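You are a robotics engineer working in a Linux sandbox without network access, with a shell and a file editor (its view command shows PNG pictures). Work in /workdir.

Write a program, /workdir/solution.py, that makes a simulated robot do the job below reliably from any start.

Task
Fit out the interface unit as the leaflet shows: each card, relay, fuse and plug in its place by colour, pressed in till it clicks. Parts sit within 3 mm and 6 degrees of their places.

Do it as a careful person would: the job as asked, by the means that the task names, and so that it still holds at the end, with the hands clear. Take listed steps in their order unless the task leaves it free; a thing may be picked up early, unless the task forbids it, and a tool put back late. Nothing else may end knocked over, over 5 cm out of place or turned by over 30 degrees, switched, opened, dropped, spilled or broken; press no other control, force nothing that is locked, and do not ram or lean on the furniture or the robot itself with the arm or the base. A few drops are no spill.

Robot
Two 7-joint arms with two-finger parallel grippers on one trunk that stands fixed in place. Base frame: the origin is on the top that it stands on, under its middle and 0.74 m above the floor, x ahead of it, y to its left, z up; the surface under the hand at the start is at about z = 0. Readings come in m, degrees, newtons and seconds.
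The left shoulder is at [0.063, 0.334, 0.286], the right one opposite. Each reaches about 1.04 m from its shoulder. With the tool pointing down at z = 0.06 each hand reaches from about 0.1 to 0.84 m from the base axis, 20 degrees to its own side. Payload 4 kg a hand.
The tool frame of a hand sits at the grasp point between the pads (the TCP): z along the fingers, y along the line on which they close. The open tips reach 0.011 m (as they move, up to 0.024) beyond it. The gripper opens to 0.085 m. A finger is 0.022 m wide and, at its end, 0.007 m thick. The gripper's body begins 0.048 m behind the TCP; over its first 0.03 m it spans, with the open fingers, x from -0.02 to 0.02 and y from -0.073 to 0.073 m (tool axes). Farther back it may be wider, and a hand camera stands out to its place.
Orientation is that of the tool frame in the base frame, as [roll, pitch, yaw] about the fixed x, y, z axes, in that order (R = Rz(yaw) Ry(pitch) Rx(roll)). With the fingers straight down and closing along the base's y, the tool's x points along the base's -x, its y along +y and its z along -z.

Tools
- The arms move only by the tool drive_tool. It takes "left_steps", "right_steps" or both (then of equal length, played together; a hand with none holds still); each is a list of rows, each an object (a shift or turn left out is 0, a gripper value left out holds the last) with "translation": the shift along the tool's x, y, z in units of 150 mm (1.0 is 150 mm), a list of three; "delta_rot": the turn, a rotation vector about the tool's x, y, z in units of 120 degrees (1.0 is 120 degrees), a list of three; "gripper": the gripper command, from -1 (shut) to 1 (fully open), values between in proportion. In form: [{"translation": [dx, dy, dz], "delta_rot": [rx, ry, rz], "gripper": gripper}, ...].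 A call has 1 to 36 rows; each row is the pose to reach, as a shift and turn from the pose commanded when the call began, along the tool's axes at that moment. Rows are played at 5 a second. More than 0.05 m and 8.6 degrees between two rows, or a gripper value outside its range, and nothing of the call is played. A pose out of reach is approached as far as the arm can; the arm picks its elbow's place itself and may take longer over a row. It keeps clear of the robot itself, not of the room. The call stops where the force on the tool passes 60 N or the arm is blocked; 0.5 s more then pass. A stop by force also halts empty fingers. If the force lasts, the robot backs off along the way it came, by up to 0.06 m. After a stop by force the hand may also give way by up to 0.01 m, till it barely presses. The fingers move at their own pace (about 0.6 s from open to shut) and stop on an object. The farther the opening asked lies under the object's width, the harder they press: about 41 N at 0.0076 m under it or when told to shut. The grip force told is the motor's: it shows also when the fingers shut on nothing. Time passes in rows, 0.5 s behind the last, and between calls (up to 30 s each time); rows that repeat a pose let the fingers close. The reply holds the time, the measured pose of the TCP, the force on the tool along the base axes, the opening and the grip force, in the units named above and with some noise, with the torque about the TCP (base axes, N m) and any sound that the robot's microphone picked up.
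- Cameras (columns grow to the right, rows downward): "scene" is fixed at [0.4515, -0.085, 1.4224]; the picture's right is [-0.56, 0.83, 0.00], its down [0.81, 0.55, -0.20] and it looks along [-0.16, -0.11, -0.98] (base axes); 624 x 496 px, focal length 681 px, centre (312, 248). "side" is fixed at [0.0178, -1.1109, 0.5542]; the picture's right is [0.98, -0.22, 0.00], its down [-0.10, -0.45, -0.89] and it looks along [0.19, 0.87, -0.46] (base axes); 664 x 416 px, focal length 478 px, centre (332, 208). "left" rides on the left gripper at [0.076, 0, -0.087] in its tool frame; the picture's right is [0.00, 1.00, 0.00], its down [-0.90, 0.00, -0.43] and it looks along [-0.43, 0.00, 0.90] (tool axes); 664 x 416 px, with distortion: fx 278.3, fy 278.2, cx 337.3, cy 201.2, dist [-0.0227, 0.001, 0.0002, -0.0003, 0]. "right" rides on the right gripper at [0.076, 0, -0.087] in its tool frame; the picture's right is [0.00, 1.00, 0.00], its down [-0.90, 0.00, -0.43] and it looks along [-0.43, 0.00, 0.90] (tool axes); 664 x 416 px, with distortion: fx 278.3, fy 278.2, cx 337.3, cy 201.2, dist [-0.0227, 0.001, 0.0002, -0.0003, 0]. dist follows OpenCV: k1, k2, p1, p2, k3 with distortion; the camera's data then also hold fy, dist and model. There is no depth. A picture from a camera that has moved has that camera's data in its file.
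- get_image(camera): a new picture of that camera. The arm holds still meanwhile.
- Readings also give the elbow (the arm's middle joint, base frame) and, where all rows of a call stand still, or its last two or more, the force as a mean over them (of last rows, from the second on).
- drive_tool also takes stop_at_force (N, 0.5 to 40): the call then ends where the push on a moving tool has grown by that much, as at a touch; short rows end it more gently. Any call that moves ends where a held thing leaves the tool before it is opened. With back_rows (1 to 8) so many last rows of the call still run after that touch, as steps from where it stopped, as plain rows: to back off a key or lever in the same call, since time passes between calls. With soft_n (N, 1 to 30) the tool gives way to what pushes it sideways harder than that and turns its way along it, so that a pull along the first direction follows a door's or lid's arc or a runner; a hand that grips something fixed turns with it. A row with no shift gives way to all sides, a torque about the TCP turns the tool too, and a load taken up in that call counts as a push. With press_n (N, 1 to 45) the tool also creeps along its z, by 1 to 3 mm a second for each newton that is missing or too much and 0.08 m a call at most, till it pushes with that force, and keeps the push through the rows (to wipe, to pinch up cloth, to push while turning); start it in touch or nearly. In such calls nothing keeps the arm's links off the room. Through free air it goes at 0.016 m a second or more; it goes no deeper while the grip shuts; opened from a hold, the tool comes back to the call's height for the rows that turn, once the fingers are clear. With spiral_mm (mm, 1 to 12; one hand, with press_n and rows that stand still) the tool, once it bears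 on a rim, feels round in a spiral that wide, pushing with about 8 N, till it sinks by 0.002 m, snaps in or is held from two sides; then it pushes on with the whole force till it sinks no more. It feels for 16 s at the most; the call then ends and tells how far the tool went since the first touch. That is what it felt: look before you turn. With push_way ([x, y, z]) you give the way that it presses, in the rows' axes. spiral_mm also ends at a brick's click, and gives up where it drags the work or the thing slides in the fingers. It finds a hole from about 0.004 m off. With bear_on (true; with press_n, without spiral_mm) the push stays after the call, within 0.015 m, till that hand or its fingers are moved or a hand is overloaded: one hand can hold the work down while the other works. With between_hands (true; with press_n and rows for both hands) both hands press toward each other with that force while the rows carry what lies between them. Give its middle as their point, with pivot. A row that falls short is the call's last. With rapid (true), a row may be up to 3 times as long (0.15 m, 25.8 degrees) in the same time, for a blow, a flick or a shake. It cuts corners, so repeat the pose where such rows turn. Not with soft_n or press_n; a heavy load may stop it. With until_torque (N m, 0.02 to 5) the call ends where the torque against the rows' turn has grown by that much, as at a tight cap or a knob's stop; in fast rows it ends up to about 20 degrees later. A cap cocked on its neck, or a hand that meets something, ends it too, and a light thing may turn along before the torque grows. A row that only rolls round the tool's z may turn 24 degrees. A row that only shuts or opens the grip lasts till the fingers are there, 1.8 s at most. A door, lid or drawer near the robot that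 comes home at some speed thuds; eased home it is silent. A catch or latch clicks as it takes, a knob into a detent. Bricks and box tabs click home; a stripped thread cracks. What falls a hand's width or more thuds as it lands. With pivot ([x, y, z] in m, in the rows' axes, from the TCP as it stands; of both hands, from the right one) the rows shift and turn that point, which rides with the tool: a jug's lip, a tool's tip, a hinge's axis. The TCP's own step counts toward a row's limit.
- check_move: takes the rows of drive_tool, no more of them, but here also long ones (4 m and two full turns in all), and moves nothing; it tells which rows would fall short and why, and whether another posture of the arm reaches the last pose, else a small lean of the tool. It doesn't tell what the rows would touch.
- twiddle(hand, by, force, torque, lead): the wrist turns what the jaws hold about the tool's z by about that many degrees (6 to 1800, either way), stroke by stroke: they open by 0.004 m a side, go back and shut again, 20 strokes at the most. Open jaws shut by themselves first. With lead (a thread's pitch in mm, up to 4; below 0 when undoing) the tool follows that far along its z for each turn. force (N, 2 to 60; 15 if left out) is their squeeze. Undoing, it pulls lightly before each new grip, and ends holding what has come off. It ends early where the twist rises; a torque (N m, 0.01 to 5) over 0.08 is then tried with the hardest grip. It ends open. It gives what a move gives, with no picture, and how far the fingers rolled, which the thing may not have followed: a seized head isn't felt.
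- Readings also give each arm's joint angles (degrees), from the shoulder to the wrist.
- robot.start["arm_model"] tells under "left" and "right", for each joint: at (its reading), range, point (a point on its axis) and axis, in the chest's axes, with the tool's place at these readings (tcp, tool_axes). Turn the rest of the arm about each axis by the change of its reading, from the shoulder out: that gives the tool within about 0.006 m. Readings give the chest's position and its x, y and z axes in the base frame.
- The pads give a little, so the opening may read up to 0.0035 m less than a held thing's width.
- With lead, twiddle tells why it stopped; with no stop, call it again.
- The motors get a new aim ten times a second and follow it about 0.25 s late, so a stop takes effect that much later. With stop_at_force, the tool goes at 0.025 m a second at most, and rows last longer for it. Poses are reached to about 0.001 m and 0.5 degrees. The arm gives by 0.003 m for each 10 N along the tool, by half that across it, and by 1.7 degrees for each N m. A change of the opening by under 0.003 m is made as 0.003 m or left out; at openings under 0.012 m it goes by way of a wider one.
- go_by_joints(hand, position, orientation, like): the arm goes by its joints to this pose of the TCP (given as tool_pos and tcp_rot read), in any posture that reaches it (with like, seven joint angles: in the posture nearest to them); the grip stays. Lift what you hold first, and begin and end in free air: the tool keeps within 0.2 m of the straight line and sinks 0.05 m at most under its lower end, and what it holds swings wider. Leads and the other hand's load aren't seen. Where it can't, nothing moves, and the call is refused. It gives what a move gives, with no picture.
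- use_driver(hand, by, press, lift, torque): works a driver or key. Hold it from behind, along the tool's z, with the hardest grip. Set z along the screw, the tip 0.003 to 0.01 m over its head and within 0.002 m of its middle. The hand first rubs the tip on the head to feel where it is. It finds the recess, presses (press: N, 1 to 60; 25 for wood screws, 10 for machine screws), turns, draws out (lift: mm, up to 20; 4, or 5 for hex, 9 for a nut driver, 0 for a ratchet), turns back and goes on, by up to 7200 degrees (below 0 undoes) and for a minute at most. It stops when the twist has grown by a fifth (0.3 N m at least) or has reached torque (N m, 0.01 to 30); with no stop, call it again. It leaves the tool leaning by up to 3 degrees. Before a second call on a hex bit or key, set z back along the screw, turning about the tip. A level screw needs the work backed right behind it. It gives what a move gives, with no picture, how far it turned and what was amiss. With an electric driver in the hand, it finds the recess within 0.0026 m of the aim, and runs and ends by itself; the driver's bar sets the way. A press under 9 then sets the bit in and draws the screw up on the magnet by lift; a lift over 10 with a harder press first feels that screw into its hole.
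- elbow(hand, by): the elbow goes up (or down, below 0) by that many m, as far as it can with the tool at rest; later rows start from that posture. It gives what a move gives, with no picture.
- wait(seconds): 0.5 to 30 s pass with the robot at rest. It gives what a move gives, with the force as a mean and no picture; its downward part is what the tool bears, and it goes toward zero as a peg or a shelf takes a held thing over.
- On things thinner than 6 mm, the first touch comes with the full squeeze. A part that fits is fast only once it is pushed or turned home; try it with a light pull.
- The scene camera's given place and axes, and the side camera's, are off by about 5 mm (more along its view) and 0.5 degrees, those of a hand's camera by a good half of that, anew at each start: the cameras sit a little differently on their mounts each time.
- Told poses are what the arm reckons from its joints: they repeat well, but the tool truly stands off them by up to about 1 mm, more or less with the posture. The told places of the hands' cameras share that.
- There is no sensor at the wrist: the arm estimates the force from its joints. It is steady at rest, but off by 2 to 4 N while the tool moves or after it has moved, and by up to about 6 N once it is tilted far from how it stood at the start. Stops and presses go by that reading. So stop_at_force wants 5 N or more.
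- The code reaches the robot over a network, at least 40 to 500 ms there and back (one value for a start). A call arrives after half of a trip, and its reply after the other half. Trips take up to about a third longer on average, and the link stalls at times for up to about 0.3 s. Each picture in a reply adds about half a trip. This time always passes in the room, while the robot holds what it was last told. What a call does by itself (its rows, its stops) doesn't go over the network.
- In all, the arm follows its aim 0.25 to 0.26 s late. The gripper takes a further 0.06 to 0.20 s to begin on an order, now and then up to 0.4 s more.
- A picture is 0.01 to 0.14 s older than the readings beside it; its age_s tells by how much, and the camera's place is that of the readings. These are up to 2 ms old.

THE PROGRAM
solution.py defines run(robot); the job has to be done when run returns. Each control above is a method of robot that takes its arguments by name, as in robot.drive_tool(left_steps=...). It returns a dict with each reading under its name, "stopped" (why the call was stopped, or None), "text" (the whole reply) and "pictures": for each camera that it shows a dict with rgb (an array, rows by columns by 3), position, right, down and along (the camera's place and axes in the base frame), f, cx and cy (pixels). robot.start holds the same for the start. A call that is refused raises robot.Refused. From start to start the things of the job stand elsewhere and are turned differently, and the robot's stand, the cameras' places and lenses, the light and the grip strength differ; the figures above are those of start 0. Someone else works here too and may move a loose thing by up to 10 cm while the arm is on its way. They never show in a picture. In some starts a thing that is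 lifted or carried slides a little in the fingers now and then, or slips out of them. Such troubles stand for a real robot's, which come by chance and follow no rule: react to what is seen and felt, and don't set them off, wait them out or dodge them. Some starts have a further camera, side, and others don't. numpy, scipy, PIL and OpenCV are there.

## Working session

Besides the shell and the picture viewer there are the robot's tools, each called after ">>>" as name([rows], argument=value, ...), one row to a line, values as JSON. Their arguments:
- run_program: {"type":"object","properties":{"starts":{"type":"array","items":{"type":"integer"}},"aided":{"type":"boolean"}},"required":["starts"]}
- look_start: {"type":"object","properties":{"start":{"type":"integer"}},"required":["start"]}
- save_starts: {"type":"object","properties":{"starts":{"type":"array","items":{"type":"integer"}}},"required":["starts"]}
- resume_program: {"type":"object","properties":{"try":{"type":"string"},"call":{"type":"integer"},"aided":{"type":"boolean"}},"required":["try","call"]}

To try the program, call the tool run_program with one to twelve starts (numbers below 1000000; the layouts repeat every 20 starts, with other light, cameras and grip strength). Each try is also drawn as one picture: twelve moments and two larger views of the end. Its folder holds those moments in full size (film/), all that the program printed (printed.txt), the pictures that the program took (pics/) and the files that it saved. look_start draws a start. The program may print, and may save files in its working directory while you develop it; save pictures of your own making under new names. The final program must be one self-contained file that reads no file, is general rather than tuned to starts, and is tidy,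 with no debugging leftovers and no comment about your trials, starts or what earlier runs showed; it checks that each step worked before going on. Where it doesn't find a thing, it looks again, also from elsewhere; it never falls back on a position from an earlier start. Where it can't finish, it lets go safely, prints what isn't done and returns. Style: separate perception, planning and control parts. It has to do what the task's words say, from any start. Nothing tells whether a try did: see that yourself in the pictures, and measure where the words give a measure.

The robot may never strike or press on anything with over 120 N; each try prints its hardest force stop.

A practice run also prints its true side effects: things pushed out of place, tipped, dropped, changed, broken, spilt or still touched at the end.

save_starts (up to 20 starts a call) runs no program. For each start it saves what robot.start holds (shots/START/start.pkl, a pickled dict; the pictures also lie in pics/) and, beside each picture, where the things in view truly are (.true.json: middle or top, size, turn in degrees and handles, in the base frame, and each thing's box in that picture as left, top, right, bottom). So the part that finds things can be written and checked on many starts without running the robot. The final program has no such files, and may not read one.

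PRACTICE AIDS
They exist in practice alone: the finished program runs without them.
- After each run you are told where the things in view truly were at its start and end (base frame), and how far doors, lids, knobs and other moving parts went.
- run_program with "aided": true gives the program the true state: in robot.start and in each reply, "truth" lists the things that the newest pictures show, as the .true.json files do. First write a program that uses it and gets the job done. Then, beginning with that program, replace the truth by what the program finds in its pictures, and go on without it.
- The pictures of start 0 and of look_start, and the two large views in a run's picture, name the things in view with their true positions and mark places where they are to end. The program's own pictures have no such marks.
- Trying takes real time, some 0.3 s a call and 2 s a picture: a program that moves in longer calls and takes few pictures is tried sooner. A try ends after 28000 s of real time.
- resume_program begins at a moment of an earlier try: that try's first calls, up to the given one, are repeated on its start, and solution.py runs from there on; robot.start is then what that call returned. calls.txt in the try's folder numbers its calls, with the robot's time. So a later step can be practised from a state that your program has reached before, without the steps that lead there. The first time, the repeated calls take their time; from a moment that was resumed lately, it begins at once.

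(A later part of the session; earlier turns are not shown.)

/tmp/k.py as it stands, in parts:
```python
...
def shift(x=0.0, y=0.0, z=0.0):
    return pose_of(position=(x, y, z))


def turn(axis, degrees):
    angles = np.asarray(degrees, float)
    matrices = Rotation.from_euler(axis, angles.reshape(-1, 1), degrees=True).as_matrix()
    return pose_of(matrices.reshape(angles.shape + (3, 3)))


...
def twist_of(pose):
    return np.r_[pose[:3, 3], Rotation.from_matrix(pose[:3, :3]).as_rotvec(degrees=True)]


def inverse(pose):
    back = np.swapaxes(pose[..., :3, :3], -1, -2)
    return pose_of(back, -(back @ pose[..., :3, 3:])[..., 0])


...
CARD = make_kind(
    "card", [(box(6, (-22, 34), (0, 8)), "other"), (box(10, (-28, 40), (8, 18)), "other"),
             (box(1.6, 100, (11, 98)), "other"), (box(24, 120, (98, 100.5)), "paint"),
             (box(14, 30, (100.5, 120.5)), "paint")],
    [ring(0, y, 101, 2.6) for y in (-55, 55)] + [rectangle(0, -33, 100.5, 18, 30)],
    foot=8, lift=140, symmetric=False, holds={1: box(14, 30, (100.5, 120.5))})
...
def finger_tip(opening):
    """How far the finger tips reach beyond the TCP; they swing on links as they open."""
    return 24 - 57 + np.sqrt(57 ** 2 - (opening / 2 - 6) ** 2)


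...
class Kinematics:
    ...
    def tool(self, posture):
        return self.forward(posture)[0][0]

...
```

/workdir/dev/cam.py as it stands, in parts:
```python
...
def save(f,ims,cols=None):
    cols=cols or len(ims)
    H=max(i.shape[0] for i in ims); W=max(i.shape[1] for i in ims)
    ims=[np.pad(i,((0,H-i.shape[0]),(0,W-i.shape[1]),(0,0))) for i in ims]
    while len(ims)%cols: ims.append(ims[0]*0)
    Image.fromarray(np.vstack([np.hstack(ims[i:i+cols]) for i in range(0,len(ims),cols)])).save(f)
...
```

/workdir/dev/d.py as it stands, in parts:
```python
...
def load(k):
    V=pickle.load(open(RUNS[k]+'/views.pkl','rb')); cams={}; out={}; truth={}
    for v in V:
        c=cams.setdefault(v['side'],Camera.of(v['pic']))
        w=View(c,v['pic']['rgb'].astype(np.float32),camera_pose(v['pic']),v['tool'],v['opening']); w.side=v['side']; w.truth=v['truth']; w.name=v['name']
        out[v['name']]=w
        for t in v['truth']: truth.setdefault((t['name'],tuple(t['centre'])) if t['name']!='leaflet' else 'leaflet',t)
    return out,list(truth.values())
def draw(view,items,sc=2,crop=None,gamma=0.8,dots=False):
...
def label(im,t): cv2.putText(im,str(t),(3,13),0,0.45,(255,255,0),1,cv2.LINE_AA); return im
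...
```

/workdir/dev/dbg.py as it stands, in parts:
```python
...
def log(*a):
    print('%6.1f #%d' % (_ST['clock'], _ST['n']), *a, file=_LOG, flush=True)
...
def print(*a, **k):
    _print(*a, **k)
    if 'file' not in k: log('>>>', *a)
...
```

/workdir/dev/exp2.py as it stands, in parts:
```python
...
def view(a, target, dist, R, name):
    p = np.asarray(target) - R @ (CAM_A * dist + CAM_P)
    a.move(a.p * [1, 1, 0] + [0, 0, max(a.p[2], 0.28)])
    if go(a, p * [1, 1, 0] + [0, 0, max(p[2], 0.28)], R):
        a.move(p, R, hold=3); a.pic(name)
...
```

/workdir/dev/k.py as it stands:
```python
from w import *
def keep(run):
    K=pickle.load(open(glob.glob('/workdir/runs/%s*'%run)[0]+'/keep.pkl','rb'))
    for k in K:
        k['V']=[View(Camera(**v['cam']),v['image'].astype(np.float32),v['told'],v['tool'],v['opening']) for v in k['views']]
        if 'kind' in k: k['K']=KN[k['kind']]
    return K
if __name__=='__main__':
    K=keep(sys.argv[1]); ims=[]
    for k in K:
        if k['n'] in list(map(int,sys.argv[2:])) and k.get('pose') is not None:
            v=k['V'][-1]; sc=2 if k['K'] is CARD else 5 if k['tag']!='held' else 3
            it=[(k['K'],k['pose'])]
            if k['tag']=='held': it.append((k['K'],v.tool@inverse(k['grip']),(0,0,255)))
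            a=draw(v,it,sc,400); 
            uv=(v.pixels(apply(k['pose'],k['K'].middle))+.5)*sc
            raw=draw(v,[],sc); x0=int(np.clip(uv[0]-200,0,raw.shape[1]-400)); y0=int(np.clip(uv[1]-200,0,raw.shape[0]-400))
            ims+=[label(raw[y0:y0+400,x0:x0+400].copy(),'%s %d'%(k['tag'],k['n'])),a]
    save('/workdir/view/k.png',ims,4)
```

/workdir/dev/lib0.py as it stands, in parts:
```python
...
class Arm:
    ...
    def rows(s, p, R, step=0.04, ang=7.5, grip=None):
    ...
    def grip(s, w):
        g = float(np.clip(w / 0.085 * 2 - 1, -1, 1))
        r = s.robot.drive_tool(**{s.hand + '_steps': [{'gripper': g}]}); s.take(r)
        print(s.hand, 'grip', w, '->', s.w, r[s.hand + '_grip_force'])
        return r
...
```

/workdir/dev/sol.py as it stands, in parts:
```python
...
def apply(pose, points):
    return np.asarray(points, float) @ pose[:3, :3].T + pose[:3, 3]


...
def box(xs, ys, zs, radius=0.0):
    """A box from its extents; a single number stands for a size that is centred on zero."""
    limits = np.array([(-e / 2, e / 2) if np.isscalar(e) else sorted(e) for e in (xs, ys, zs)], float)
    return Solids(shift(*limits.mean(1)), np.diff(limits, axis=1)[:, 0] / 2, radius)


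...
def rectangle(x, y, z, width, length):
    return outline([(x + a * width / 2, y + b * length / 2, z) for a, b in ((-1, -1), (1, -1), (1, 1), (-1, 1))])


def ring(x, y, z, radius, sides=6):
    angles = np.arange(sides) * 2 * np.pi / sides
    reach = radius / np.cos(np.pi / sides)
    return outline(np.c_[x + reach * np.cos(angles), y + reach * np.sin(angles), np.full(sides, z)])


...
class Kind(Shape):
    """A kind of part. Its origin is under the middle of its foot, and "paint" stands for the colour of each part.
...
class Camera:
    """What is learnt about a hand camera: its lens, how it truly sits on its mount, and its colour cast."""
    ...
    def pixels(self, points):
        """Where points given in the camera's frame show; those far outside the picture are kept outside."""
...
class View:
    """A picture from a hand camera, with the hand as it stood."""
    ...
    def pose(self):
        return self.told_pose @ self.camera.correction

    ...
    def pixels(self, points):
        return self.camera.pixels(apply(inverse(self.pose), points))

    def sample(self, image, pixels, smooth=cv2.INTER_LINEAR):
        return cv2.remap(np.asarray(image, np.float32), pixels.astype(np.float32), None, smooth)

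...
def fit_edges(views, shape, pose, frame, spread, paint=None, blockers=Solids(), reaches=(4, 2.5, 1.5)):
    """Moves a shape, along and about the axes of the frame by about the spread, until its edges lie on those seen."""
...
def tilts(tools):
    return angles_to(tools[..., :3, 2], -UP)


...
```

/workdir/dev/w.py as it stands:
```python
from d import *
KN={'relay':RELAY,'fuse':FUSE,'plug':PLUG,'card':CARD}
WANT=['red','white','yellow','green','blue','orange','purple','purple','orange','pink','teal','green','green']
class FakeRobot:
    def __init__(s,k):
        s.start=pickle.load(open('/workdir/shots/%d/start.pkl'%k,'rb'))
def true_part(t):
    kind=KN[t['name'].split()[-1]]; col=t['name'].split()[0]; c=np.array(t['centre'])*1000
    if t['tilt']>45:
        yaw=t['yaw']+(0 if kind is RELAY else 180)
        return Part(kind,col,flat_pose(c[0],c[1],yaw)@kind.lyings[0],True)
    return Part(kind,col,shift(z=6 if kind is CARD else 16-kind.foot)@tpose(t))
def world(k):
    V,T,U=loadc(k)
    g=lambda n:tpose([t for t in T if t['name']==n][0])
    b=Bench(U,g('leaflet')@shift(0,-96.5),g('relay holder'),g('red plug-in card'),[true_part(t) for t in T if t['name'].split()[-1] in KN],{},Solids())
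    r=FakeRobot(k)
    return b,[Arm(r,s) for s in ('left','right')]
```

```bash
cd /workdir; cat > dev/h1.py <<'E'
from k import *
H=pickle.load(open('/workdir/dev/hcard.pkl','rb'))
def mk(v): return View(Camera(**v['cam']),v['image'],v['told'],v['tool'],v['opening'])
def swing_of(view,grip,pose):
    pads=view.tool@shift(z=finger_tip(view.opening)-10)
    return twist_of(inverse(pads)@pose@grip@inverse(view.tool)@pads)
if __name__=='__main__':
  for i,h in enumerate(H):
    v=mk(h['views'][0]); pose=v.tool@inverse(h['grip']); pads=v.tool@shift(z=finger_tip(v.opening)-10)
    res=[]
    for s in np.arange(-3,3.1,1):
        p=pads@turn('y',s)@inverse(pads)@pose
        f=fit_edges([v],CARD,p,pads,(0.3,0.5,0.3,0.2,0.3,0.2),paint=h['colour'],reaches=(2.5,2,1.5))
        res.append((f.merit*f.agreement,swing_of(v,h['grip'],f.pose)[4],f.support,f.agreement))
    b=max(res); old=swing_of(v,h['grip'],h['pose'])
    others=[r for r in res if abs(r[1]-b[1])>0.5]
    lean=np.degrees(h['source'][2,0]) if h['source'] is not None else np.nan
    print(i,h['run'][4:],h['colour'][:3],'tilt %d cam%+.1f side %+d'%(tilts(v.tool),v.tool[2,0],np.sign(pose[:3,0]@v.tool[:3,0])),'lean %.1f old %+.1f new %+.1f %.2f/%.2f'%(lean,old[4],b[1],b[2],b[3]),'2nd %+.1f %.2f'%(max(others)[1],max(others)[0]/b[0]),'<<<' if abs(old[4]-b[1])>0.5 else '')
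E
python3 dev/h1.py
```

```text
0 start80 red tilt 4 cam-0.1 side -1 lean -1.4 old -0.0 new -0.0 0.48/0.88 2nd -2.5 0.91 
1 start80 whi tilt 4 cam-0.1 side -1 lean -1.8 old -0.5 new -0.6 0.59/0.63 2nd +0.0 0.80 
2 start80 yel tilt 0 cam+0.0 side -1 lean -1.7 old -0.1 new -0.3 0.55/0.76 2nd +2.1 0.85 
3 start80 gre tilt 5 cam-0.1 side -1 lean -1.4 old +0.3 new +0.2 0.45/0.73 2nd -2.1 0.93 
4 start81 yel tilt 19 cam+0.3 side -1 lean -1.9 old -0.1 new +1.5 0.48/0.69 2nd -3.1 0.99 <<<
5 start83 red tilt 0 cam+0.0 side -1 lean -1.2 old +0.5 new +0.6 0.57/0.74 2nd +2.9 0.95 
6 start84 whi tilt 0 cam-0.0 side +1 lean -1.9 old -0.8 new -1.1 0.58/0.80 2nd +1.5 0.57 
7 start85 red tilt 0 cam+0.0 side +1 lean -1.1 old -0.5 new -1.9 0.40/0.91 2nd -0.9 0.85 <<<
8 start85 whi tilt 0 cam-0.0 side +1 lean -1.5 old -0.4 new -0.9 0.48/0.66 2nd -1.5 0.99 
9 start85 yel tilt 0 cam+0.0 side +1 lean -2.0 old -0.4 new +0.2 0.21/0.69 2nd +2.4 0.68 <<<
10 start85 gre tilt 0 cam-0.0 side +1 lean -1.7 old +0.2 new -1.5 0.46/0.90 2nd -3.4 0.69 <<<
11 start85 blu tilt 0 cam+0.0 side +1 lean -1.5 old -0.4 new -1.4 0.40/0.73 2nd -0.4 0.70 <<<
12 start87 red tilt 0 cam-0.0 side -1 lean -1.7 old +0.0 new -2.4 0.48/0.59 2nd +2.1 0.98 <<<
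13 start87 whi tilt 0 cam-0.0 side -1 lean -1.6 old +0.2 new +0.3 0.49/0.54 2nd +2.3 0.85 
14 start87 yel tilt 0 cam-0.0 side -1 lean -2.1 old -0.1 new -0.1 0.50/0.68 2nd +2.0 0.99 
15 start87 gre tilt 0 cam-0.0 side -1 lean -1.6 old -0.1 new +2.0 0.33/0.63 2nd +0.2 0.97 <<<
16 start88 red tilt 0 cam+0.0 side -1 lean -1.9 old -0.3 new -0.4 0.59/0.78 2nd +1.8 0.94 
17 start88 whi tilt 0 cam+0.0 side -1 lean -1.6 old -0.1 new -0.1 0.59/0.65 2nd +2.0 0.89 
18 start88 yel tilt 0 cam+0.0 side -1 lean -1.9 old -0.2 new -0.2 0.59/0.80 2nd +0.7 0.98 
19 start88 blu tilt 0 cam-0.0 side -1 lean -1.2 old +0.4 new +0.3 0.52/0.81 2nd +1.4 0.89 
20 start90 blu tilt 5 cam-0.1 side -1 lean -2.2 old +0.1 new -0.1 0.47/0.92 2nd +2.8 0.67 
21 start92 whi tilt 5 cam+0.1 side -1 lean -2.5 old +0.4 new +0.5 0.68/0.62 2nd +2.2 0.86 
22 start92 yel tilt 4 cam-0.1 side -1 lean -2.7 old -0.9 new -0.9 0.49/0.91 2nd -3.3 0.88 
23 start92 gre tilt 10 cam+0.2 side -1 lean -0.8 old -0.7 new +1.1 0.32/0.55 2nd +2.8 0.95 <<<
24 start95 red tilt 9 cam+0.2 side -1 lean -0.6 old -0.5 new +2.8 0.54/0.64 2nd +1.2 0.92 <<<
25 start95 whi tilt 0 cam+0.0 side -1 lean -0.5 old +1.2 new +1.3 0.58/0.38 2nd +3.6 0.80 
26 start95 yel tilt 19 cam+0.3 side -1 lean -1.7 old +0.4 new +0.7 0.70/0.76 2nd +1.7 0.93 
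27 start95 gre tilt 5 cam+0.1 side -1 lean -1.3 old +0.3 new -1.8 0.53/0.56 2nd +0.3 0.80 <<<
28 start95 blu tilt 15 cam+0.3 side -1 lean -2.1 old -0.3 new -0.3 0.62/0.75 2nd +0.9 0.92 
29 start101 red tilt 4 cam+0.1 side -1 lean -0.7 old -0.5 new +0.9 0.58/0.62 2nd +3.0 0.91 <<<
30 start101 whi tilt 0 cam+0.0 side -1 lean -1.0 old +0.4 new +0.3 0.59/0.60 2nd -1.9 0.74 
31 start101 yel tilt 20 cam+0.3 side -1 lean -2.1 old -0.4 new +1.9 0.49/0.85 2nd +0.7 0.78 <<<
32 start101 gre tilt 0 cam+0.0 side -1 lean -2.6 old -0.7 new -0.7 0.51/0.62 2nd +1.3 0.87 
33 start101 blu tilt 9 cam+0.2 side -1 lean -2.2 old -0.3 new -0.4 0.57/0.84 2nd -1.7 0.88 
34 start102 red tilt 14 cam+0.3 side -1 lean -0.9 old -0.1 new +1.1 0.66/0.66 2nd -0.1 0.83 <<<
35 start102 whi tilt 5 cam+0.1 side -1 lean -1.8 old -0.1 new +2.3 0.51/0.46 2nd -1.7 0.94 <<<
36 start102 yel tilt 25 cam+0.4 side -1 lean -1.3 old +0.1 new -1.1 0.66/0.97 2nd -1.8 0.93 <<<
37 start102 gre tilt 5 cam+0.1 side -1 lean -1.9 old -0.4 new -0.5 0.61/0.69 2nd -2.4 0.84 
38 start102 blu tilt 19 cam+0.3 side -1 lean -1.9 old -0.2 new +0.6 0.61/0.83 2nd -0.2 0.92 <<<
39 start103 red tilt 0 cam+0.0 side -1 lean -1.2 old -0.4 new +0.4 0.25/0.62 2nd -1.6 0.92 <<<
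40 start103 whi tilt 0 cam+0.0 side +1 lean -1.8 old -0.3 new -0.8 0.30/0.63 2nd -0.3 0.88 <<<
41 start103 yel tilt 0 cam+0.0 side -1 lean -1.3 old +0.4 new +0.5 0.54/0.74 2nd +3.0 0.91 
42 start103 gre tilt 0 cam+0.0 side -1 lean -1.7 old +0.1 new +0.1 0.46/0.75 2nd -2.1 0.92 
43 start103 blu tilt 0 cam-0.0 side -1 lean -0.9 old +0.4 new +0.3 0.45/0.83 2nd +1.9 0.65 
44 start104 red tilt 0 cam+0.0 side -1 lean -1.4 old +0.3 new +0.2 0.52/0.82 2nd +2.8 0.79 
45 start104 whi tilt 0 cam-0.0 side -1 lean -1.1 old +0.6 new +0.8 0.57/0.59 2nd +3.2 0.70 
46 start104 yel tilt 0 cam-0.0 side -1 lean -1.7 old +0.2 new +0.3 0.64/0.79 2nd +2.8 0.81 
47 start104 gre tilt 0 cam+0.0 side -1 lean -1.7 old +0.0 new +0.0 0.56/0.73 2nd -2.1 0.85 
48 start104 blu tilt 0 cam-0.0 side +1 lean -1.2 old -0.3 new -1.8 0.46/0.76 2nd -0.3 0.66 <<<
49 start105 red tilt 0 cam+0.0 side +1 lean -1.7 old -0.6 new -0.9 0.57/0.88 2nd -2.6 0.58 
50 start105 whi tilt 0 cam-0.0 side +1 lean -1.5 old -0.7 new +1.3 0.50/0.55 2nd -1.0 0.90 <<<
51 start105 yel tilt 0 cam+0.0 side +1 lean -1.9 old -0.2 new -1.6 0.52/0.88 2nd -0.7 0.92 <<<
52 start105 gre tilt 0 cam+0.0 side +1 lean -2.1 old -0.0 new -1.6 0.49/0.89 2nd -0.0 0.63 <<<
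53 start105 blu tilt 0 cam-0.0 side +1 lean -2.6 old -0.6 new -1.2 0.51/0.76 2nd -0.6 0.82 <<<
54 start106 red tilt 35 cam+0.6 side -1 lean -1.3 old +0.1 new +0.1 0.66/1.00 2nd -1.0 0.93 
55 start106 whi tilt 20 cam+0.3 side -1 lean -1.2 old +0.2 new +1.6 0.46/0.56 2nd +0.7 0.99 <<<
56 start106 yel tilt 0 cam+0.0 side -1 lean -1.6 old +0.2 new +0.2 0.57/0.78 2nd +2.9 0.93 
57 start106 gre tilt 0 cam+0.0 side -1 lean -1.5 old +0.5 new +0.7 0.61/0.75 2nd -1.7 0.83 
58 start106 blu tilt 0 cam+0.0 side -1 lean -1.4 old +0.4 new +0.6 0.59/0.89 2nd +1.8 0.73 
59 start107 red tilt 0 cam+0.0 side -1 lean -1.7 old -0.3 new -0.3 0.58/0.82 2nd +1.9 0.86 
60 start107 whi tilt 0 cam-0.0 side -1 lean -1.4 old +0.2 new +0.2 0.65/0.63 2nd +2.6 0.61 
61 start107 yel tilt 0 cam+0.0 side -1 lean -1.4 old +0.3 new +2.7 0.47/0.84 2nd +0.3 0.99 <<<
62 start107 gre tilt 0 cam+0.0 side -1 lean -1.1 old +0.3 new +0.3 0.59/0.78 2nd -1.7 0.86 
63 start107 blu tilt 0 cam-0.0 side -1 lean -1.8 old -0.1 new -0.1 0.58/0.86 2nd +1.0 0.81 
64 start108 red tilt 0 cam-0.0 side -1 lean -1.9 old -0.1 new -0.2 0.54/0.79 2nd +2.1 0.82 
65 start108 whi tilt 0 cam+0.0 side -1 lean -1.2 old +0.6 new +2.8 0.50/0.63 2nd +1.0 0.76 <<<
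66 start108 yel tilt 0 cam+0.0 side -1 lean -1.5 old +0.3 new +1.4 0.27/0.66 2nd -0.7 0.86 <<<
67 start108 gre tilt 0 cam+0.0 side -1 lean -1.6 old -0.2 new -0.2 0.57/0.80 2nd -2.5 0.87 
68 start108 blu tilt 0 cam-0.0 side -1 lean -1.3 old +0.2 new +2.5 0.38/0.87 2nd +1.3 0.81 <<<
69 start109 red tilt 0 cam+0.0 side -1 lean -1.5 old +0.3 new +0.4 0.55/0.80 2nd +2.9 0.76 
70 start109 whi tilt 0 cam+0.0 side +1 lean -1.8 old -0.6 new -1.1 0.51/0.73 2nd -0.6 0.88 <<<
71 start109 yel tilt 0 cam+0.0 side +1 lean -2.1 old -0.6 new +1.7 0.43/0.73 2nd +0.9 0.92 <<<
72 start109 gre tilt 0 cam+0.0 side +1 lean -1.2 old -0.1 new -1.4 0.41/0.91 2nd +0.0 0.66 <<<
73 start109 blu tilt 0 cam+0.0 side +1 lean -2.1 old -0.6 new -1.1 0.52/0.80 2nd +1.1 0.60 
74 start110 red tilt 0 cam+0.0 side +1 lean -1.5 old -1.0 new -1.1 0.59/0.80 2nd +0.9 0.79 
75 start110 whi tilt 0 cam+0.0 side +1 lean -1.9 old -1.0 new -1.2 0.63/0.76 2nd +1.1 0.50 
76 start110 yel tilt 0 cam-0.0 side +1 lean -2.4 old -0.4 new -1.7 0.49/0.87 2nd -0.9 0.76 <<<
77 start110 gre tilt 0 cam+0.0 side +1 lean -1.3 old -0.2 new -1.6 0.59/0.93 2nd -0.2 0.55 <<<
78 start110 blu tilt 0 cam+0.0 side +1 lean -2.4 old -0.7 new -1.6 0.53/0.74 2nd -0.7 0.79 <<<
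79 start111 red tilt 0 cam+0.0 side -1 lean -1.8 old +0.0 new +0.0 0.58/0.72 2nd +2.2 0.94 
80 start111 whi tilt 0 cam+0.0 side -1 lean -1.5 old +0.1 new +0.2 0.59/0.55 2nd +2.3 0.80 
81 start111 yel tilt 0 cam-0.0 side -1 lean -1.5 old +0.3 new +0.4 0.62/0.76 2nd +2.7 0.92 
82 start111 gre tilt 0 cam-0.0 side +1 lean -2.0 old -0.2 new -1.1 0.52/0.93 2nd -0.2 0.84 <<<
83 start111 blu tilt 0 cam+0.0 side -1 lean -1.6 old +0.5 new +0.7 0.52/0.82 2nd +1.5 0.80 
84 start112 red tilt 0 cam+0.0 side -1 lean -2.2 old -0.2 new -0.2 0.66/0.85 2nd +2.2 0.59 
85 start112 whi tilt 5 cam+0.1 side -1 lean -1.0 old +0.7 new +2.7 0.50/0.40 2nd +2.2 0.97 <<<
86 start112 yel tilt 30 cam+0.5 side -1 lean -0.5 old +0.1 new +2.8 0.61/0.98 2nd +2.1 0.98 <<<
87 start112 gre tilt 9 cam+0.2 side -1 lean -1.1 old -0.5 new +1.2 0.49/0.63 2nd -0.6 0.94 <<<
88 start112 blu tilt 19 cam+0.3 side -1 lean -1.3 old -0.0 new +2.5 0.45/0.86 2nd +0.9 0.99 <<<
89 start113 red tilt 0 cam-0.0 side -1 lean -1.5 old +0.2 new +0.4 0.50/0.88 2nd +3.0 0.66 
90 start113 whi tilt 0 cam-0.0 side -1 lean -1.7 old -0.1 new -0.1 0.58/0.73 2nd -2.2 0.69 
91 start113 yel tilt 0 cam+0.0 side -1 lean -2.3 old -0.1 new +0.3 0.37/0.66 2nd +3.0 0.95 
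92 start113 gre tilt 0 cam+0.0 side -1 lean -1.7 old -0.2 new -0.2 0.49/0.80 2nd -2.4 0.80 
93 start113 blu tilt 0 cam+0.0 side -1 lean -1.6 old -0.3 new -0.3 0.49/0.90 2nd -2.8 0.85 
94 start115 red tilt 10 cam+0.2 side -1 lean -1.4 old +0.8 new +2.6 0.44/0.71 2nd +1.3 0.78 <<<
95 start115 whi tilt 0 cam+0.0 side -1 lean -0.7 old +0.5 new +3.1 0.46/0.53 2nd +1.2 0.68 <<<
96 start115 yel tilt 0 cam+0.0 side -1 lean -1.2 old +0.3 new +0.3 0.62/0.69 2nd -1.7 0.72 
97 start115 gre tilt 0 cam+0.0 side +1 lean -1.4 old -0.5 new -0.7 0.49/0.80 2nd -2.5 0.93 
98 start115 blu tilt 0 cam+0.0 side +1 lean -0.9 old +0.4 new -1.9 0.49/0.74 2nd -3.8 0.58 <<<
99 start116 red tilt 0 cam-0.0 side -1 lean -0.8 old +0.6 new +0.8 0.51/0.86 2nd +3.3 0.69 
100 start116 whi tilt 0 cam-0.0 side -1 lean -1.5 old +0.5 new +0.5 0.58/0.59 2nd +3.1 0.66 
101 start116 yel tilt 0 cam-0.0 side -1 lean -1.5 old +0.3 new +0.3 0.58/0.80 2nd +2.8 0.70 
102 start116 gre tilt 0 cam-0.0 side -1 lean -1.5 old +0.3 new +0.2 0.49/0.70 2nd -1.8 0.83 
103 start116 blu tilt 0 cam+0.0 side -1 lean -1.4 old +0.3 new +1.4 0.27/0.64 2nd -0.8 0.74 <<<
104 start117 red tilt 9 cam+0.2 side -1 lean -0.3 old +0.4 new +2.2 0.65/0.56 2nd -2.0 0.97 <<<
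105 start117 red tilt 24 cam+0.4 side -1 lean -0.4 old -0.3 new -1.6 0.59/0.74 2nd -1.0 0.98 <<<
106 start117 whi tilt 0 cam+0.0 side -1 lean -1.1 old +1.1 new +1.1 0.61/0.63 2nd -1.2 0.73 
107 start117 yel tilt 19 cam+0.3 side -1 lean -1.4 old +0.4 new +1.4 0.67/0.65 2nd +2.6 0.93 <<<
108 start117 gre tilt 0 cam+0.0 side -1 lean -2.5 old +0.1 new -2.7 0.47/0.69 2nd +0.1 0.83 <<<
109 start117 blu tilt 15 cam+0.3 side -1 lean -1.5 old +0.3 new +2.9 0.46/0.78 2nd +0.6 0.89 <<<
110 start118 red tilt 15 cam-0.3 side -1 lean -1.1 old +0.5 new +1.4 0.28/0.74 2nd -1.3 0.85 <<<
111 start118 whi tilt 10 cam+0.2 side -1 lean -1.5 old +0.6 new +0.7 0.51/0.38 2nd +1.9 0.86 
112 start118 yel tilt 4 cam-0.1 side -1 lean -1.6 old +0.3 new +0.3 0.57/0.67 2nd -2.0 0.74 
113 start118 gre tilt 14 cam+0.3 side -1 lean -1.8 old +0.3 new -3.0 0.42/0.81 2nd -2.0 0.98 <<<
114 start118 blu tilt 30 cam+0.5 side -1 lean -0.8 old +0.1 new +1.0 0.57/0.76 2nd +1.8 0.99 <<<
```

```bash
cd /workdir; cat > dev/h2.py <<'E'
from h1 import *
ims=[]
for i in map(int,sys.argv[1:]):
    h=H[i]; v=mk(h['views'][0]); pose=v.tool@inverse(h['grip']); pads=v.tool@shift(z=finger_tip(v.opening)-10)
    side=np.sign(pose[:3,0]@v.tool[:3,0]); lean=np.degrees(h['source'][2,0])
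    p=pads@turn('y',-side*(2+lean))@inverse(pads)@pose
    sc=3; uv=(v.pixels(apply(p,(0,0,50)))+.5)*sc
    for it in ([],[(CARD,p)]):
        a=draw(v,it,sc,gamma=0.7); x0=int(np.clip(uv[0]-350,0,a.shape[1]-700)); y0=int(np.clip(uv[1]-170,0,a.shape[0]-330))
        ims.append(label(a[y0:y0+330,x0:x0+700].copy(),'%d %s side %d'%(i,h['run'],side)))
save('/workdir/view/k.png',ims,2)
E
python3 dev/h2.py 84 77 104 11
```

```text
(no output)
```

View /workdir/view/k.png

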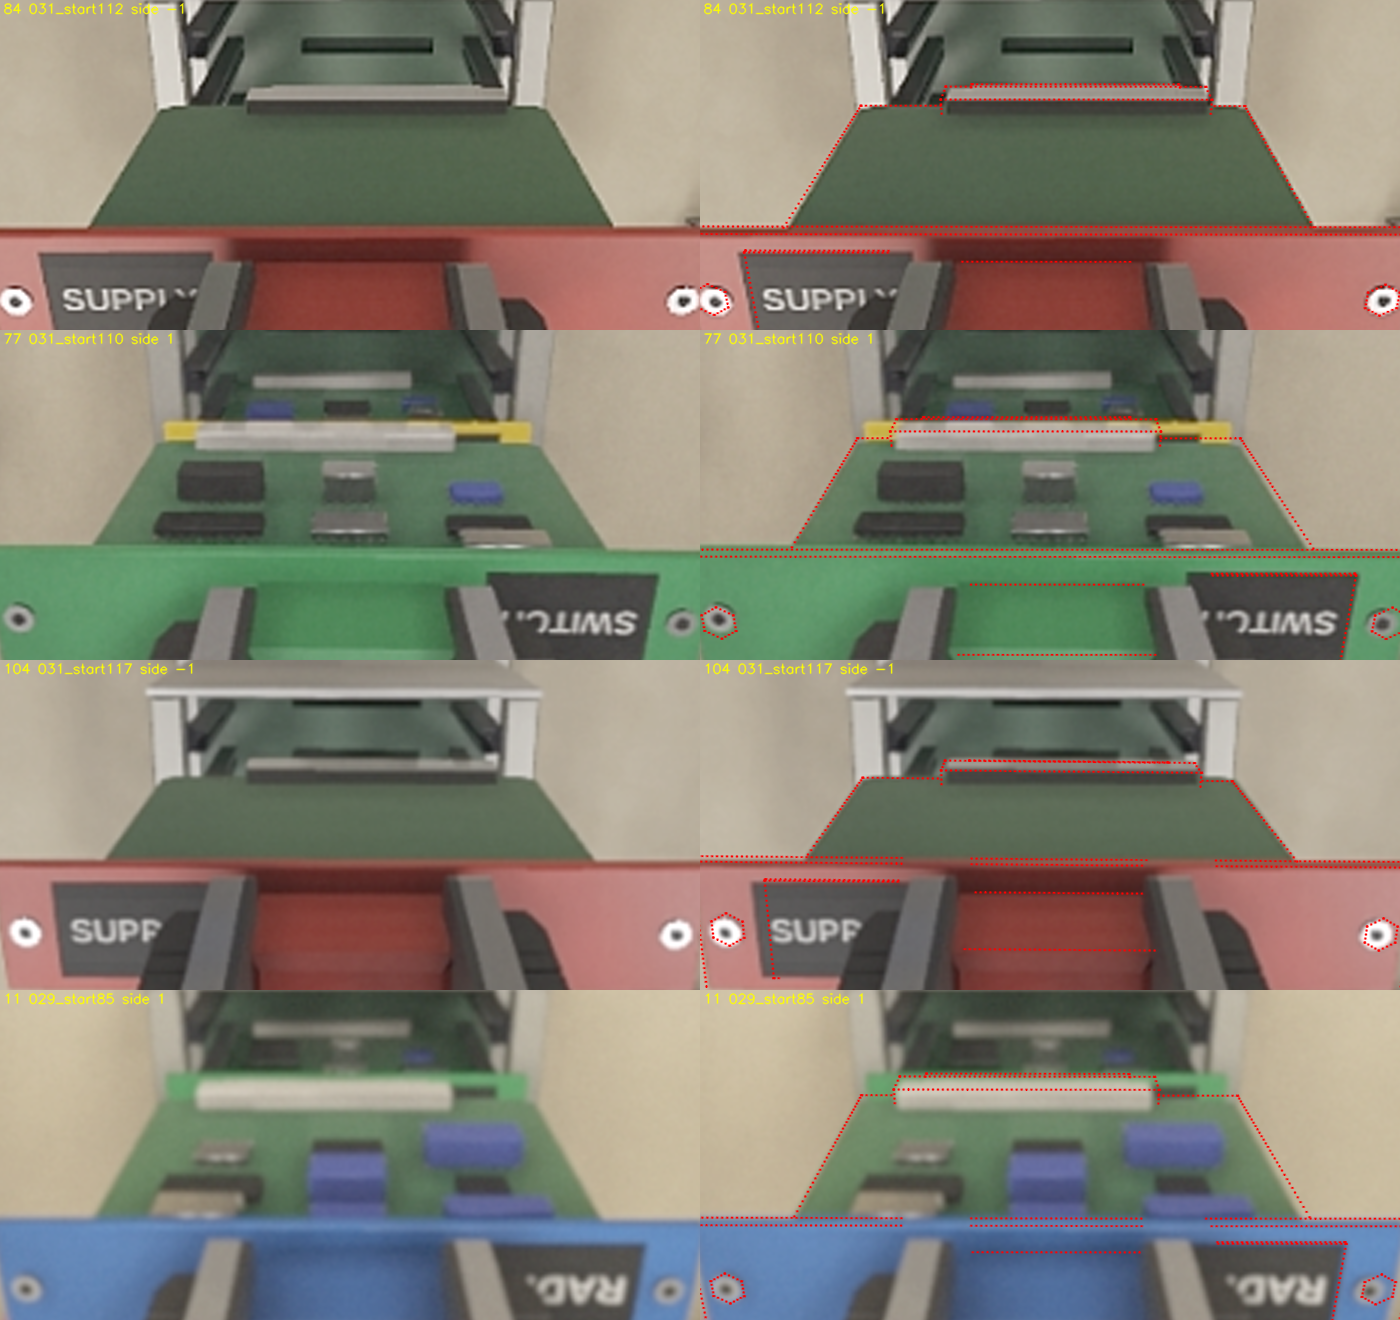

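```bash
cd /workdir; cat > dev/h3.py <<'E'
from h1 import *
def card(y0=-27,y1=39,cx=(-5,5),z0=8,z1=18):
    return Kind("card", [(box(6, (-22, 34), (0, z0)), "grey"), (box(cx, (y0, y1), (z0, z1)), "grey"),
                     (box(1.6, 100, (11, 98)), "green"), (box(24, 120, (98, 100.5)), "paint"),
                     (box(18, (-48, -18), (100.5, 101.1)), "dark"), (box(14, 30, (100.5, 120.5)), "paint")],
            [ring(0, y, 101, 2.6) for y in (-55, 55)]+[rectangle(0,(y0+y1)/2,z1,1.8,y1-y0)], foot=8, entry=83, lift=140, lie=85.5, symmetric=False,
            holds=dict.fromkeys((0, 1), box(14, 30, (100.5, 120.5))), spare_axis=0)
if __name__=='__main__':
  C=card(); R={1:[],-1:[]}
  for i,h in enumerate(H):
    v=mk(h['views'][0]); pose=v.tool@inverse(h['grip']); pads=v.tool@shift(z=finger_tip(v.opening)-10)
    side=np.sign(pose[:3,0]@v.tool[:3,0]); lean=np.degrees(h['source'][2,0]); s0=-side*(2+lean)
    res=[]
    for s in s0+np.arange(-3,3.1,0.75):
        p=pads@turn('y',s)@inverse(pads)@pose
        f=fit_edges([v],C,p,pads,(0.3,0.5,0.3,0.2,0.3,0.2),paint=h['colour'],reaches=(2.5,2,1.5))
        low=v.tool[:3,0]@(apply(f.pose,(0,0,11))-apply(pads@turn('y',s0)@inverse(pads)@pose,(0,0,11)))
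        res.append((f.support,low,f.support,f.agreement))
    b=max(res); others=[r for r in res if abs(r[1]-b[1])>1]; mid=res[4]
    R[side].append(b[1])
    print(i,h['run'][4:],h['colour'][:3],'tilt %d side %+d'%(tilts(v.tool),side),'lean %.1f mid %+.1f best %+.1f %.2f/%.2f'%(lean,mid[1],b[1],b[2],b[3]),'2nd %+.1f %.2f'%(max(others)[1],max(others)[0]/b[0]),'<<<' if abs(mid[1]-b[1])>0.8 else '')
  for s in R: print(s,np.median(R[s]),np.std(R[s]))
E
python3 dev/h3.py | awk 'NR%2==0 || /<<</ || NF<4'
```

```text
1 start80 whi tilt 4 side -1 lean -1.8 mid -1.1 best -1.1 0.60/0.63 2nd +3.6 0.74 
3 start80 gre tilt 5 side -1 lean -1.4 mid -0.0 best -0.0 0.45/0.73 2nd +4.5 0.91 
5 start83 red tilt 0 side -1 lean -1.2 mid -0.4 best -0.4 0.55/0.74 2nd +4.0 0.87 
7 start85 red tilt 0 side +1 lean -1.1 mid -1.1 best -1.3 0.45/0.92 2nd -5.1 0.74 
9 start85 yel tilt 0 side +1 lean -2.0 mid +0.6 best +0.8 0.26/0.66 2nd -3.5 0.69 
10 start85 gre tilt 0 side +1 lean -1.7 mid +0.3 best -1.8 0.50/0.90 2nd -5.8 0.78 <<<
11 start85 blu tilt 0 side +1 lean -1.5 mid -1.2 best -1.4 0.46/0.72 2nd -5.5 0.81 
13 start87 whi tilt 0 side -1 lean -1.6 mid +0.2 best +0.2 0.50/0.53 2nd +4.0 0.94 
15 start87 gre tilt 0 side -1 lean -1.6 mid +0.0 best +4.1 0.35/0.62 2nd +0.0 0.99 <<<
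17 start88 whi tilt 0 side -1 lean -1.6 mid -0.5 best -0.6 0.58/0.65 2nd -3.9 0.85 
19 start88 blu tilt 0 side -1 lean -1.2 mid -0.2 best -0.3 0.55/0.84 2nd +3.3 0.78 
21 start92 whi tilt 5 side -1 lean -2.5 mid -0.9 best +2.2 0.68/0.62 2nd -1.1 0.75 <<<
23 start92 gre tilt 10 side -1 lean -0.8 mid +0.1 best -2.1 0.38/0.46 2nd +2.6 0.93 <<<
25 start95 whi tilt 0 side -1 lean -0.5 mid +0.1 best +0.1 0.61/0.38 2nd +4.4 0.93 
27 start95 gre tilt 5 side -1 lean -1.3 mid -0.5 best -0.5 0.53/0.51 2nd -4.4 0.94 
29 start101 red tilt 4 side -1 lean -0.7 mid +0.2 best +0.1 0.61/0.63 2nd +5.6 0.78 
31 start101 yel tilt 20 side -1 lean -2.1 mid -0.1 best -0.1 0.62/0.65 2nd +3.9 0.82 
33 start101 blu tilt 9 side -1 lean -2.2 mid +0.0 best +0.0 0.59/0.85 2nd +4.7 0.78 
35 start102 whi tilt 5 side -1 lean -1.8 mid -0.1 best -0.2 0.63/0.38 2nd +4.4 0.77 
36 start102 yel tilt 25 side -1 lean -1.3 mid -0.6 best -2.0 0.70/0.97 2nd -0.6 1.00 <<<
37 start102 gre tilt 5 side -1 lean -1.9 mid -0.7 best -0.9 0.63/0.69 2nd -4.2 0.79 
39 start103 red tilt 0 side -1 lean -1.2 mid -0.3 best -0.3 0.24/0.61 2nd -4.0 1.00 
41 start103 yel tilt 0 side -1 lean -1.3 mid +0.1 best +0.1 0.52/0.75 2nd +4.4 0.88 
43 start103 blu tilt 0 side -1 lean -0.9 mid -0.8 best -0.9 0.45/0.83 2nd +3.3 0.90 
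45 start104 whi tilt 0 side -1 lean -1.1 mid +0.0 best +0.0 0.56/0.59 2nd +4.4 0.85 
47 start104 gre tilt 0 side -1 lean -1.7 mid -0.4 best -0.4 0.57/0.74 2nd +4.0 0.87 
49 start105 red tilt 0 side +1 lean -1.7 mid -0.7 best -1.7 0.58/0.93 2nd -5.3 0.84 <<<
50 start105 whi tilt 0 side +1 lean -1.5 mid -0.1 best +3.7 0.51/0.55 2nd +5.3 0.88 <<<
51 start105 yel tilt 0 side +1 lean -1.9 mid -0.6 best -1.1 0.56/0.84 2nd +2.4 0.86 
52 start105 gre tilt 0 side +1 lean -2.1 mid -0.4 best -1.7 0.55/0.84 2nd +1.9 0.77 <<<
53 start105 blu tilt 0 side +1 lean -2.6 mid +0.9 best -2.2 0.56/0.68 2nd -5.7 0.81 <<<
55 start106 whi tilt 20 side -1 lean -1.2 mid -0.1 best -0.1 0.51/0.51 2nd -2.2 0.96 
57 start106 gre tilt 0 side -1 lean -1.5 mid +0.2 best +0.4 0.60/0.75 2nd +4.7 0.86 
59 start107 red tilt 0 side -1 lean -1.7 mid -1.2 best -1.2 0.56/0.82 2nd -4.7 0.87 
61 start107 yel tilt 0 side -1 lean -1.4 mid +0.1 best +0.1 0.54/0.78 2nd +4.4 0.86 
63 start107 blu tilt 0 side -1 lean -1.8 mid -0.2 best -0.2 0.57/0.87 2nd -3.9 0.83 
65 start108 whi tilt 0 side -1 lean -1.2 mid +0.5 best +4.8 0.49/0.63 2nd +0.5 0.73 <<<
66 start108 yel tilt 0 side -1 lean -1.5 mid -1.4 best +2.0 0.28/0.66 2nd -1.8 0.86 <<<
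67 start108 gre tilt 0 side -1 lean -1.6 mid -0.6 best -0.7 0.57/0.80 2nd -4.7 0.83 
68 start108 blu tilt 0 side -1 lean -1.3 mid +1.4 best +5.9 0.44/0.84 2nd +1.6 0.85 <<<
69 start109 red tilt 0 side -1 lean -1.5 mid +0.2 best +0.2 0.53/0.80 2nd +4.7 0.93 
71 start109 yel tilt 0 side +1 lean -2.1 mid -0.7 best +3.3 0.47/0.73 2nd +5.3 0.83 <<<
73 start109 blu tilt 0 side +1 lean -2.1 mid -1.3 best -1.9 0.56/0.80 2nd +2.1 0.88 
75 start110 whi tilt 0 side +1 lean -1.9 mid -1.5 best -1.8 0.66/0.76 2nd -5.7 0.79 
76 start110 yel tilt 0 side +1 lean -2.4 mid +0.1 best -3.5 0.51/0.83 2nd -2.2 0.97 <<<
77 start110 gre tilt 0 side +1 lean -1.3 mid -1.0 best -1.3 0.60/0.94 2nd +2.5 0.82 
78 start110 blu tilt 0 side +1 lean -2.4 mid +0.5 best -2.9 0.56/0.73 2nd -5.4 0.85 <<<
79 start111 red tilt 0 side -1 lean -1.8 mid +0.5 best +0.5 0.57/0.72 2nd +5.0 0.81 
81 start111 yel tilt 0 side -1 lean -1.5 mid -0.5 best -0.4 0.63/0.76 2nd +3.8 0.78 
82 start111 gre tilt 0 side +1 lean -2.0 mid -0.6 best -5.6 0.54/0.80 2nd -0.6 0.99 <<<
83 start111 blu tilt 0 side -1 lean -1.6 mid +0.5 best +0.5 0.54/0.82 2nd -3.5 0.90 
85 start112 whi tilt 5 side -1 lean -1.0 mid -0.2 best -0.2 0.58/0.34 2nd +3.6 0.83 
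86 start112 yel tilt 30 side -1 lean -0.5 mid -0.0 best +1.0 0.61/0.98 2nd +2.3 0.98 <<<
87 start112 gre tilt 9 side -1 lean -1.1 mid +0.6 best +0.6 0.50/0.63 2nd -2.4 0.80 
89 start113 red tilt 0 side -1 lean -1.5 mid -0.0 best -0.0 0.49/0.88 2nd +4.2 0.82 
91 start113 yel tilt 0 side -1 lean -2.3 mid +1.3 best +1.3 0.34/0.66 2nd +5.9 0.92 
93 start113 blu tilt 0 side -1 lean -1.6 mid -1.0 best -1.2 0.47/0.91 2nd +3.3 0.98 
94 start115 red tilt 10 side -1 lean -1.4 mid +1.5 best +4.5 0.43/0.72 2nd +1.6 0.97 <<<
95 start115 whi tilt 0 side -1 lean -0.7 mid -0.1 best +4.0 0.49/0.53 2nd -0.2 0.72 <<<
97 start115 gre tilt 0 side +1 lean -1.4 mid +0.1 best -5.1 0.48/0.78 2nd -1.1 0.94 <<<
99 start116 red tilt 0 side -1 lean -0.8 mid +0.0 best -0.1 0.52/0.87 2nd -4.5 0.88 
101 start116 yel tilt 0 side -1 lean -1.5 mid +0.3 best +0.3 0.57/0.81 2nd +4.4 0.79 
103 start116 blu tilt 0 side -1 lean -1.4 mid +1.5 best +1.6 0.28/0.64 2nd -2.3 0.75 
105 start117 red tilt 24 side -1 lean -0.4 mid -0.5 best -4.2 0.64/0.69 2nd -2.9 0.75 <<<
107 start117 yel tilt 19 side -1 lean -1.4 mid +1.7 best +1.8 0.69/0.66 2nd +3.5 0.73 
108 start117 gre tilt 0 side -1 lean -2.5 mid +0.1 best +1.4 0.45/0.62 2nd +0.1 0.99 <<<
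109 start117 blu tilt 15 side -1 lean -1.5 mid -0.4 best -0.4 0.52/0.67 2nd -2.4 0.84 
110 start118 red tilt 15 side -1 lean -1.1 mid +0.7 best +5.3 0.28/0.71 2nd +0.7 0.93 <<<
111 start118 whi tilt 10 side -1 lean -1.5 mid +1.0 best +1.0 0.52/0.39 2nd +3.6 0.80 
113 start118 gre tilt 14 side -1 lean -1.8 mid +0.7 best +0.7 0.57/0.72 2nd +3.0 0.74 
1 -1.3631747787136927 1.9631860411089197
-1 -0.010396358695579797 1.4919031183296905
```

```bash
cd /workdir; cat > dev/h4.py <<'E'
from h1 import *
def swing_profile(v,pose,pads,S):
    side=np.sign(apply(inverse(pose),v.eye)[0])
    line=np.array([(0.8*side,y,18) for y in np.arange(-23,36,2.)])
    P=np.array([apply(pads@turn('y',s)@inverse(pads)@pose,line) for s in S])
    C=v.sample(v.image,v.pixels(P))*v.camera.gains
    g=np.log(C[...,1]+5)-np.log(C[...,[0,2]]+5).mean(-1)
    return np.median(g,1), np.median(C.mean(-1),1)
if __name__=='__main__':
  S=np.arange(-5,5.01,0.1); rows=[]; R={1:[],-1:[]}
  for i,h in enumerate(H):
    v=mk(h['views'][0]); pose=v.tool@inverse(h['grip']); pads=v.tool@shift(z=finger_tip(v.opening)-10)
    side=np.sign(pose[:3,0]@v.tool[:3,0]); lean=np.degrees(h['source'][2,0]); s0=-side*(2+lean)
    g,b=swing_profile(v,pose,pads,S+s0)
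    k=np.r_[np.ones(10),-np.ones(10)]/10; d=np.convolve(g,k,'same'); d[:10]=d[-10:]=0
    j=np.abs(d).argmax(); R[side].append(S[j])
    row=np.zeros((8,len(S)*2*3+90,3),np.uint8)
    row[:,90:90+303]=np.repeat(np.clip(g/0.4*255,0,255),3)[None,:,None]*np.array([0.3,1,0.3]); row[:,393:]=np.repeat(b,3)[None,:,None]
    row[2:6,90+3*j:93+3*j]=(255,0,0); row[:,90+150]=(0,0,255); row[:,393+150]=(0,0,255)
    cv2.putText(row,'%d %+d t%d'%(i,side,tilts(v.tool)),(0,7),0,0.3,(255,255,255),1)
    rows.append((side,row))
    print('%d:%+.1f(%+.2f)'%(i,S[j],d[j]),end=' ')
  print()
  for s in R: print(s,np.median(R[s]),np.std(R[s]))
  cv2.imwrite('/workdir/view/k.png',np.concatenate([r for s,r in sorted(rows,key=lambda x:x[0])])[...,::-1])
E
python3 dev/h4.py
```

```text
0:-0.0(-0.13) 1:-0.2(-0.13) 2:+0.1(-0.10) 3:+0.4(-0.13) 4:-1.6(-0.17) 5:+0.1(-0.12) 6:-0.9(-0.20) 7:-0.7(-0.15) 8:-0.5(-0.16) 9:+0.2(-0.15) 10:+3.9(+0.18) 11:+4.0(+0.19) 12:+0.3(-0.12) 13:+0.6(-0.11) 14:+0.5(-0.10) 15:+0.5(-0.13) 16:+0.3(-0.13) 17:+0.1(-0.12) 18:+0.1(-0.12) 19:+0.4(-0.15) 20:+0.9(-0.17) 21:+1.8(-0.12) 22:+0.4(-0.13) 23:-0.6(-0.11) 24:+0.6(-0.09) 25:+0.6(-0.09) 26:-2.4(-0.20) 27:-0.0(-0.11) 28:+0.2(-0.13) 29:+0.8(-0.11) 30:+0.1(-0.11) 31:-1.8(-0.22) 32:+0.5(-0.12) 33:+0.5(-0.14) 34:+3.9(+0.12) 35:+0.3(-0.11) 36:+0.4(-0.21) 37:+0.2(-0.11) 38:-2.3(+0.18) 39:+0.6(-0.10) 40:-0.9(-0.14) 41:+0.7(-0.10) 42:+0.5(-0.11) 43:+0.2(-0.13) 44:+0.8(-0.11) 45:+0.5(-0.10) 46:+0.9(-0.11) 47:+0.2(-0.13) 48:+4.0(+0.21) 49:-0.8(-0.17) 50:-0.3(-0.18) 51:-0.8(-0.17) 52:-0.9(-0.15) 53:+3.5(+0.24) 54:+3.9(-0.06) 55:+3.6(+0.11) 56:+0.5(-0.11) 57:+0.7(-0.12) 58:+0.5(-0.16) 59:-0.3(-0.12) 60:+0.3(-0.13) 61:+0.4(-0.10) 62:+0.2(-0.12) 63:+0.2(-0.16) 64:+0.5(-0.12) 65:+0.8(-0.13) 66:+1.5(-0.11) 67:+0.1(-0.12) 68:+1.3(-0.15) 69:+0.6(-0.14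) 70:-1.1(-0.18) 71:-0.4(-0.16) 72:-0.1(-0.16) 73:-1.0(-0.17) 74:-0.0(-0.16) 75:-1.0(-0.20) 76:-2.1(-0.19) 77:-0.7(-0.17) 78:-1.6(-0.17) 79:+0.8(-0.11) 80:+0.3(-0.12) 81:+0.1(-0.10) 82:-0.7(-0.16) 83:+0.7(-0.16) 84:+0.3(-0.11) 85:+0.4(-0.09) 86:+3.1(-0.18) 87:+0.6(-0.11) 88:-2.7(+0.16) 89:+0.6(-0.11) 90:+0.1(-0.12) 91:+1.1(-0.11) 92:-0.1(-0.11) 93:-0.0(-0.14) 94:+1.5(-0.09) 95:+0.5(-0.10) 96:+0.1(-0.10) 97:-0.6(-0.13) 98:-0.6(-0.15) 99:+0.3(-0.12) 100:+0.9(-0.11) 101:+0.8(-0.10) 102:+0.7(-0.11) 103:+1.4(-0.14) 104:+0.8(-0.10) 105:-0.9(+0.22) 106:+1.0(-0.12) 107:-2.2(-0.16) 108:+0.4(-0.12) 109:+0.5(-0.12) 110:+0.9(-0.15) 111:+1.0(-0.08) 112:+0.6(-0.12) 113:+1.1(-0.10) 114:+4.0(+0.12) 
1 -0.7000000000000153 1.7445870571570734
-1 0.49999999999998046 1.1091449270207179
```

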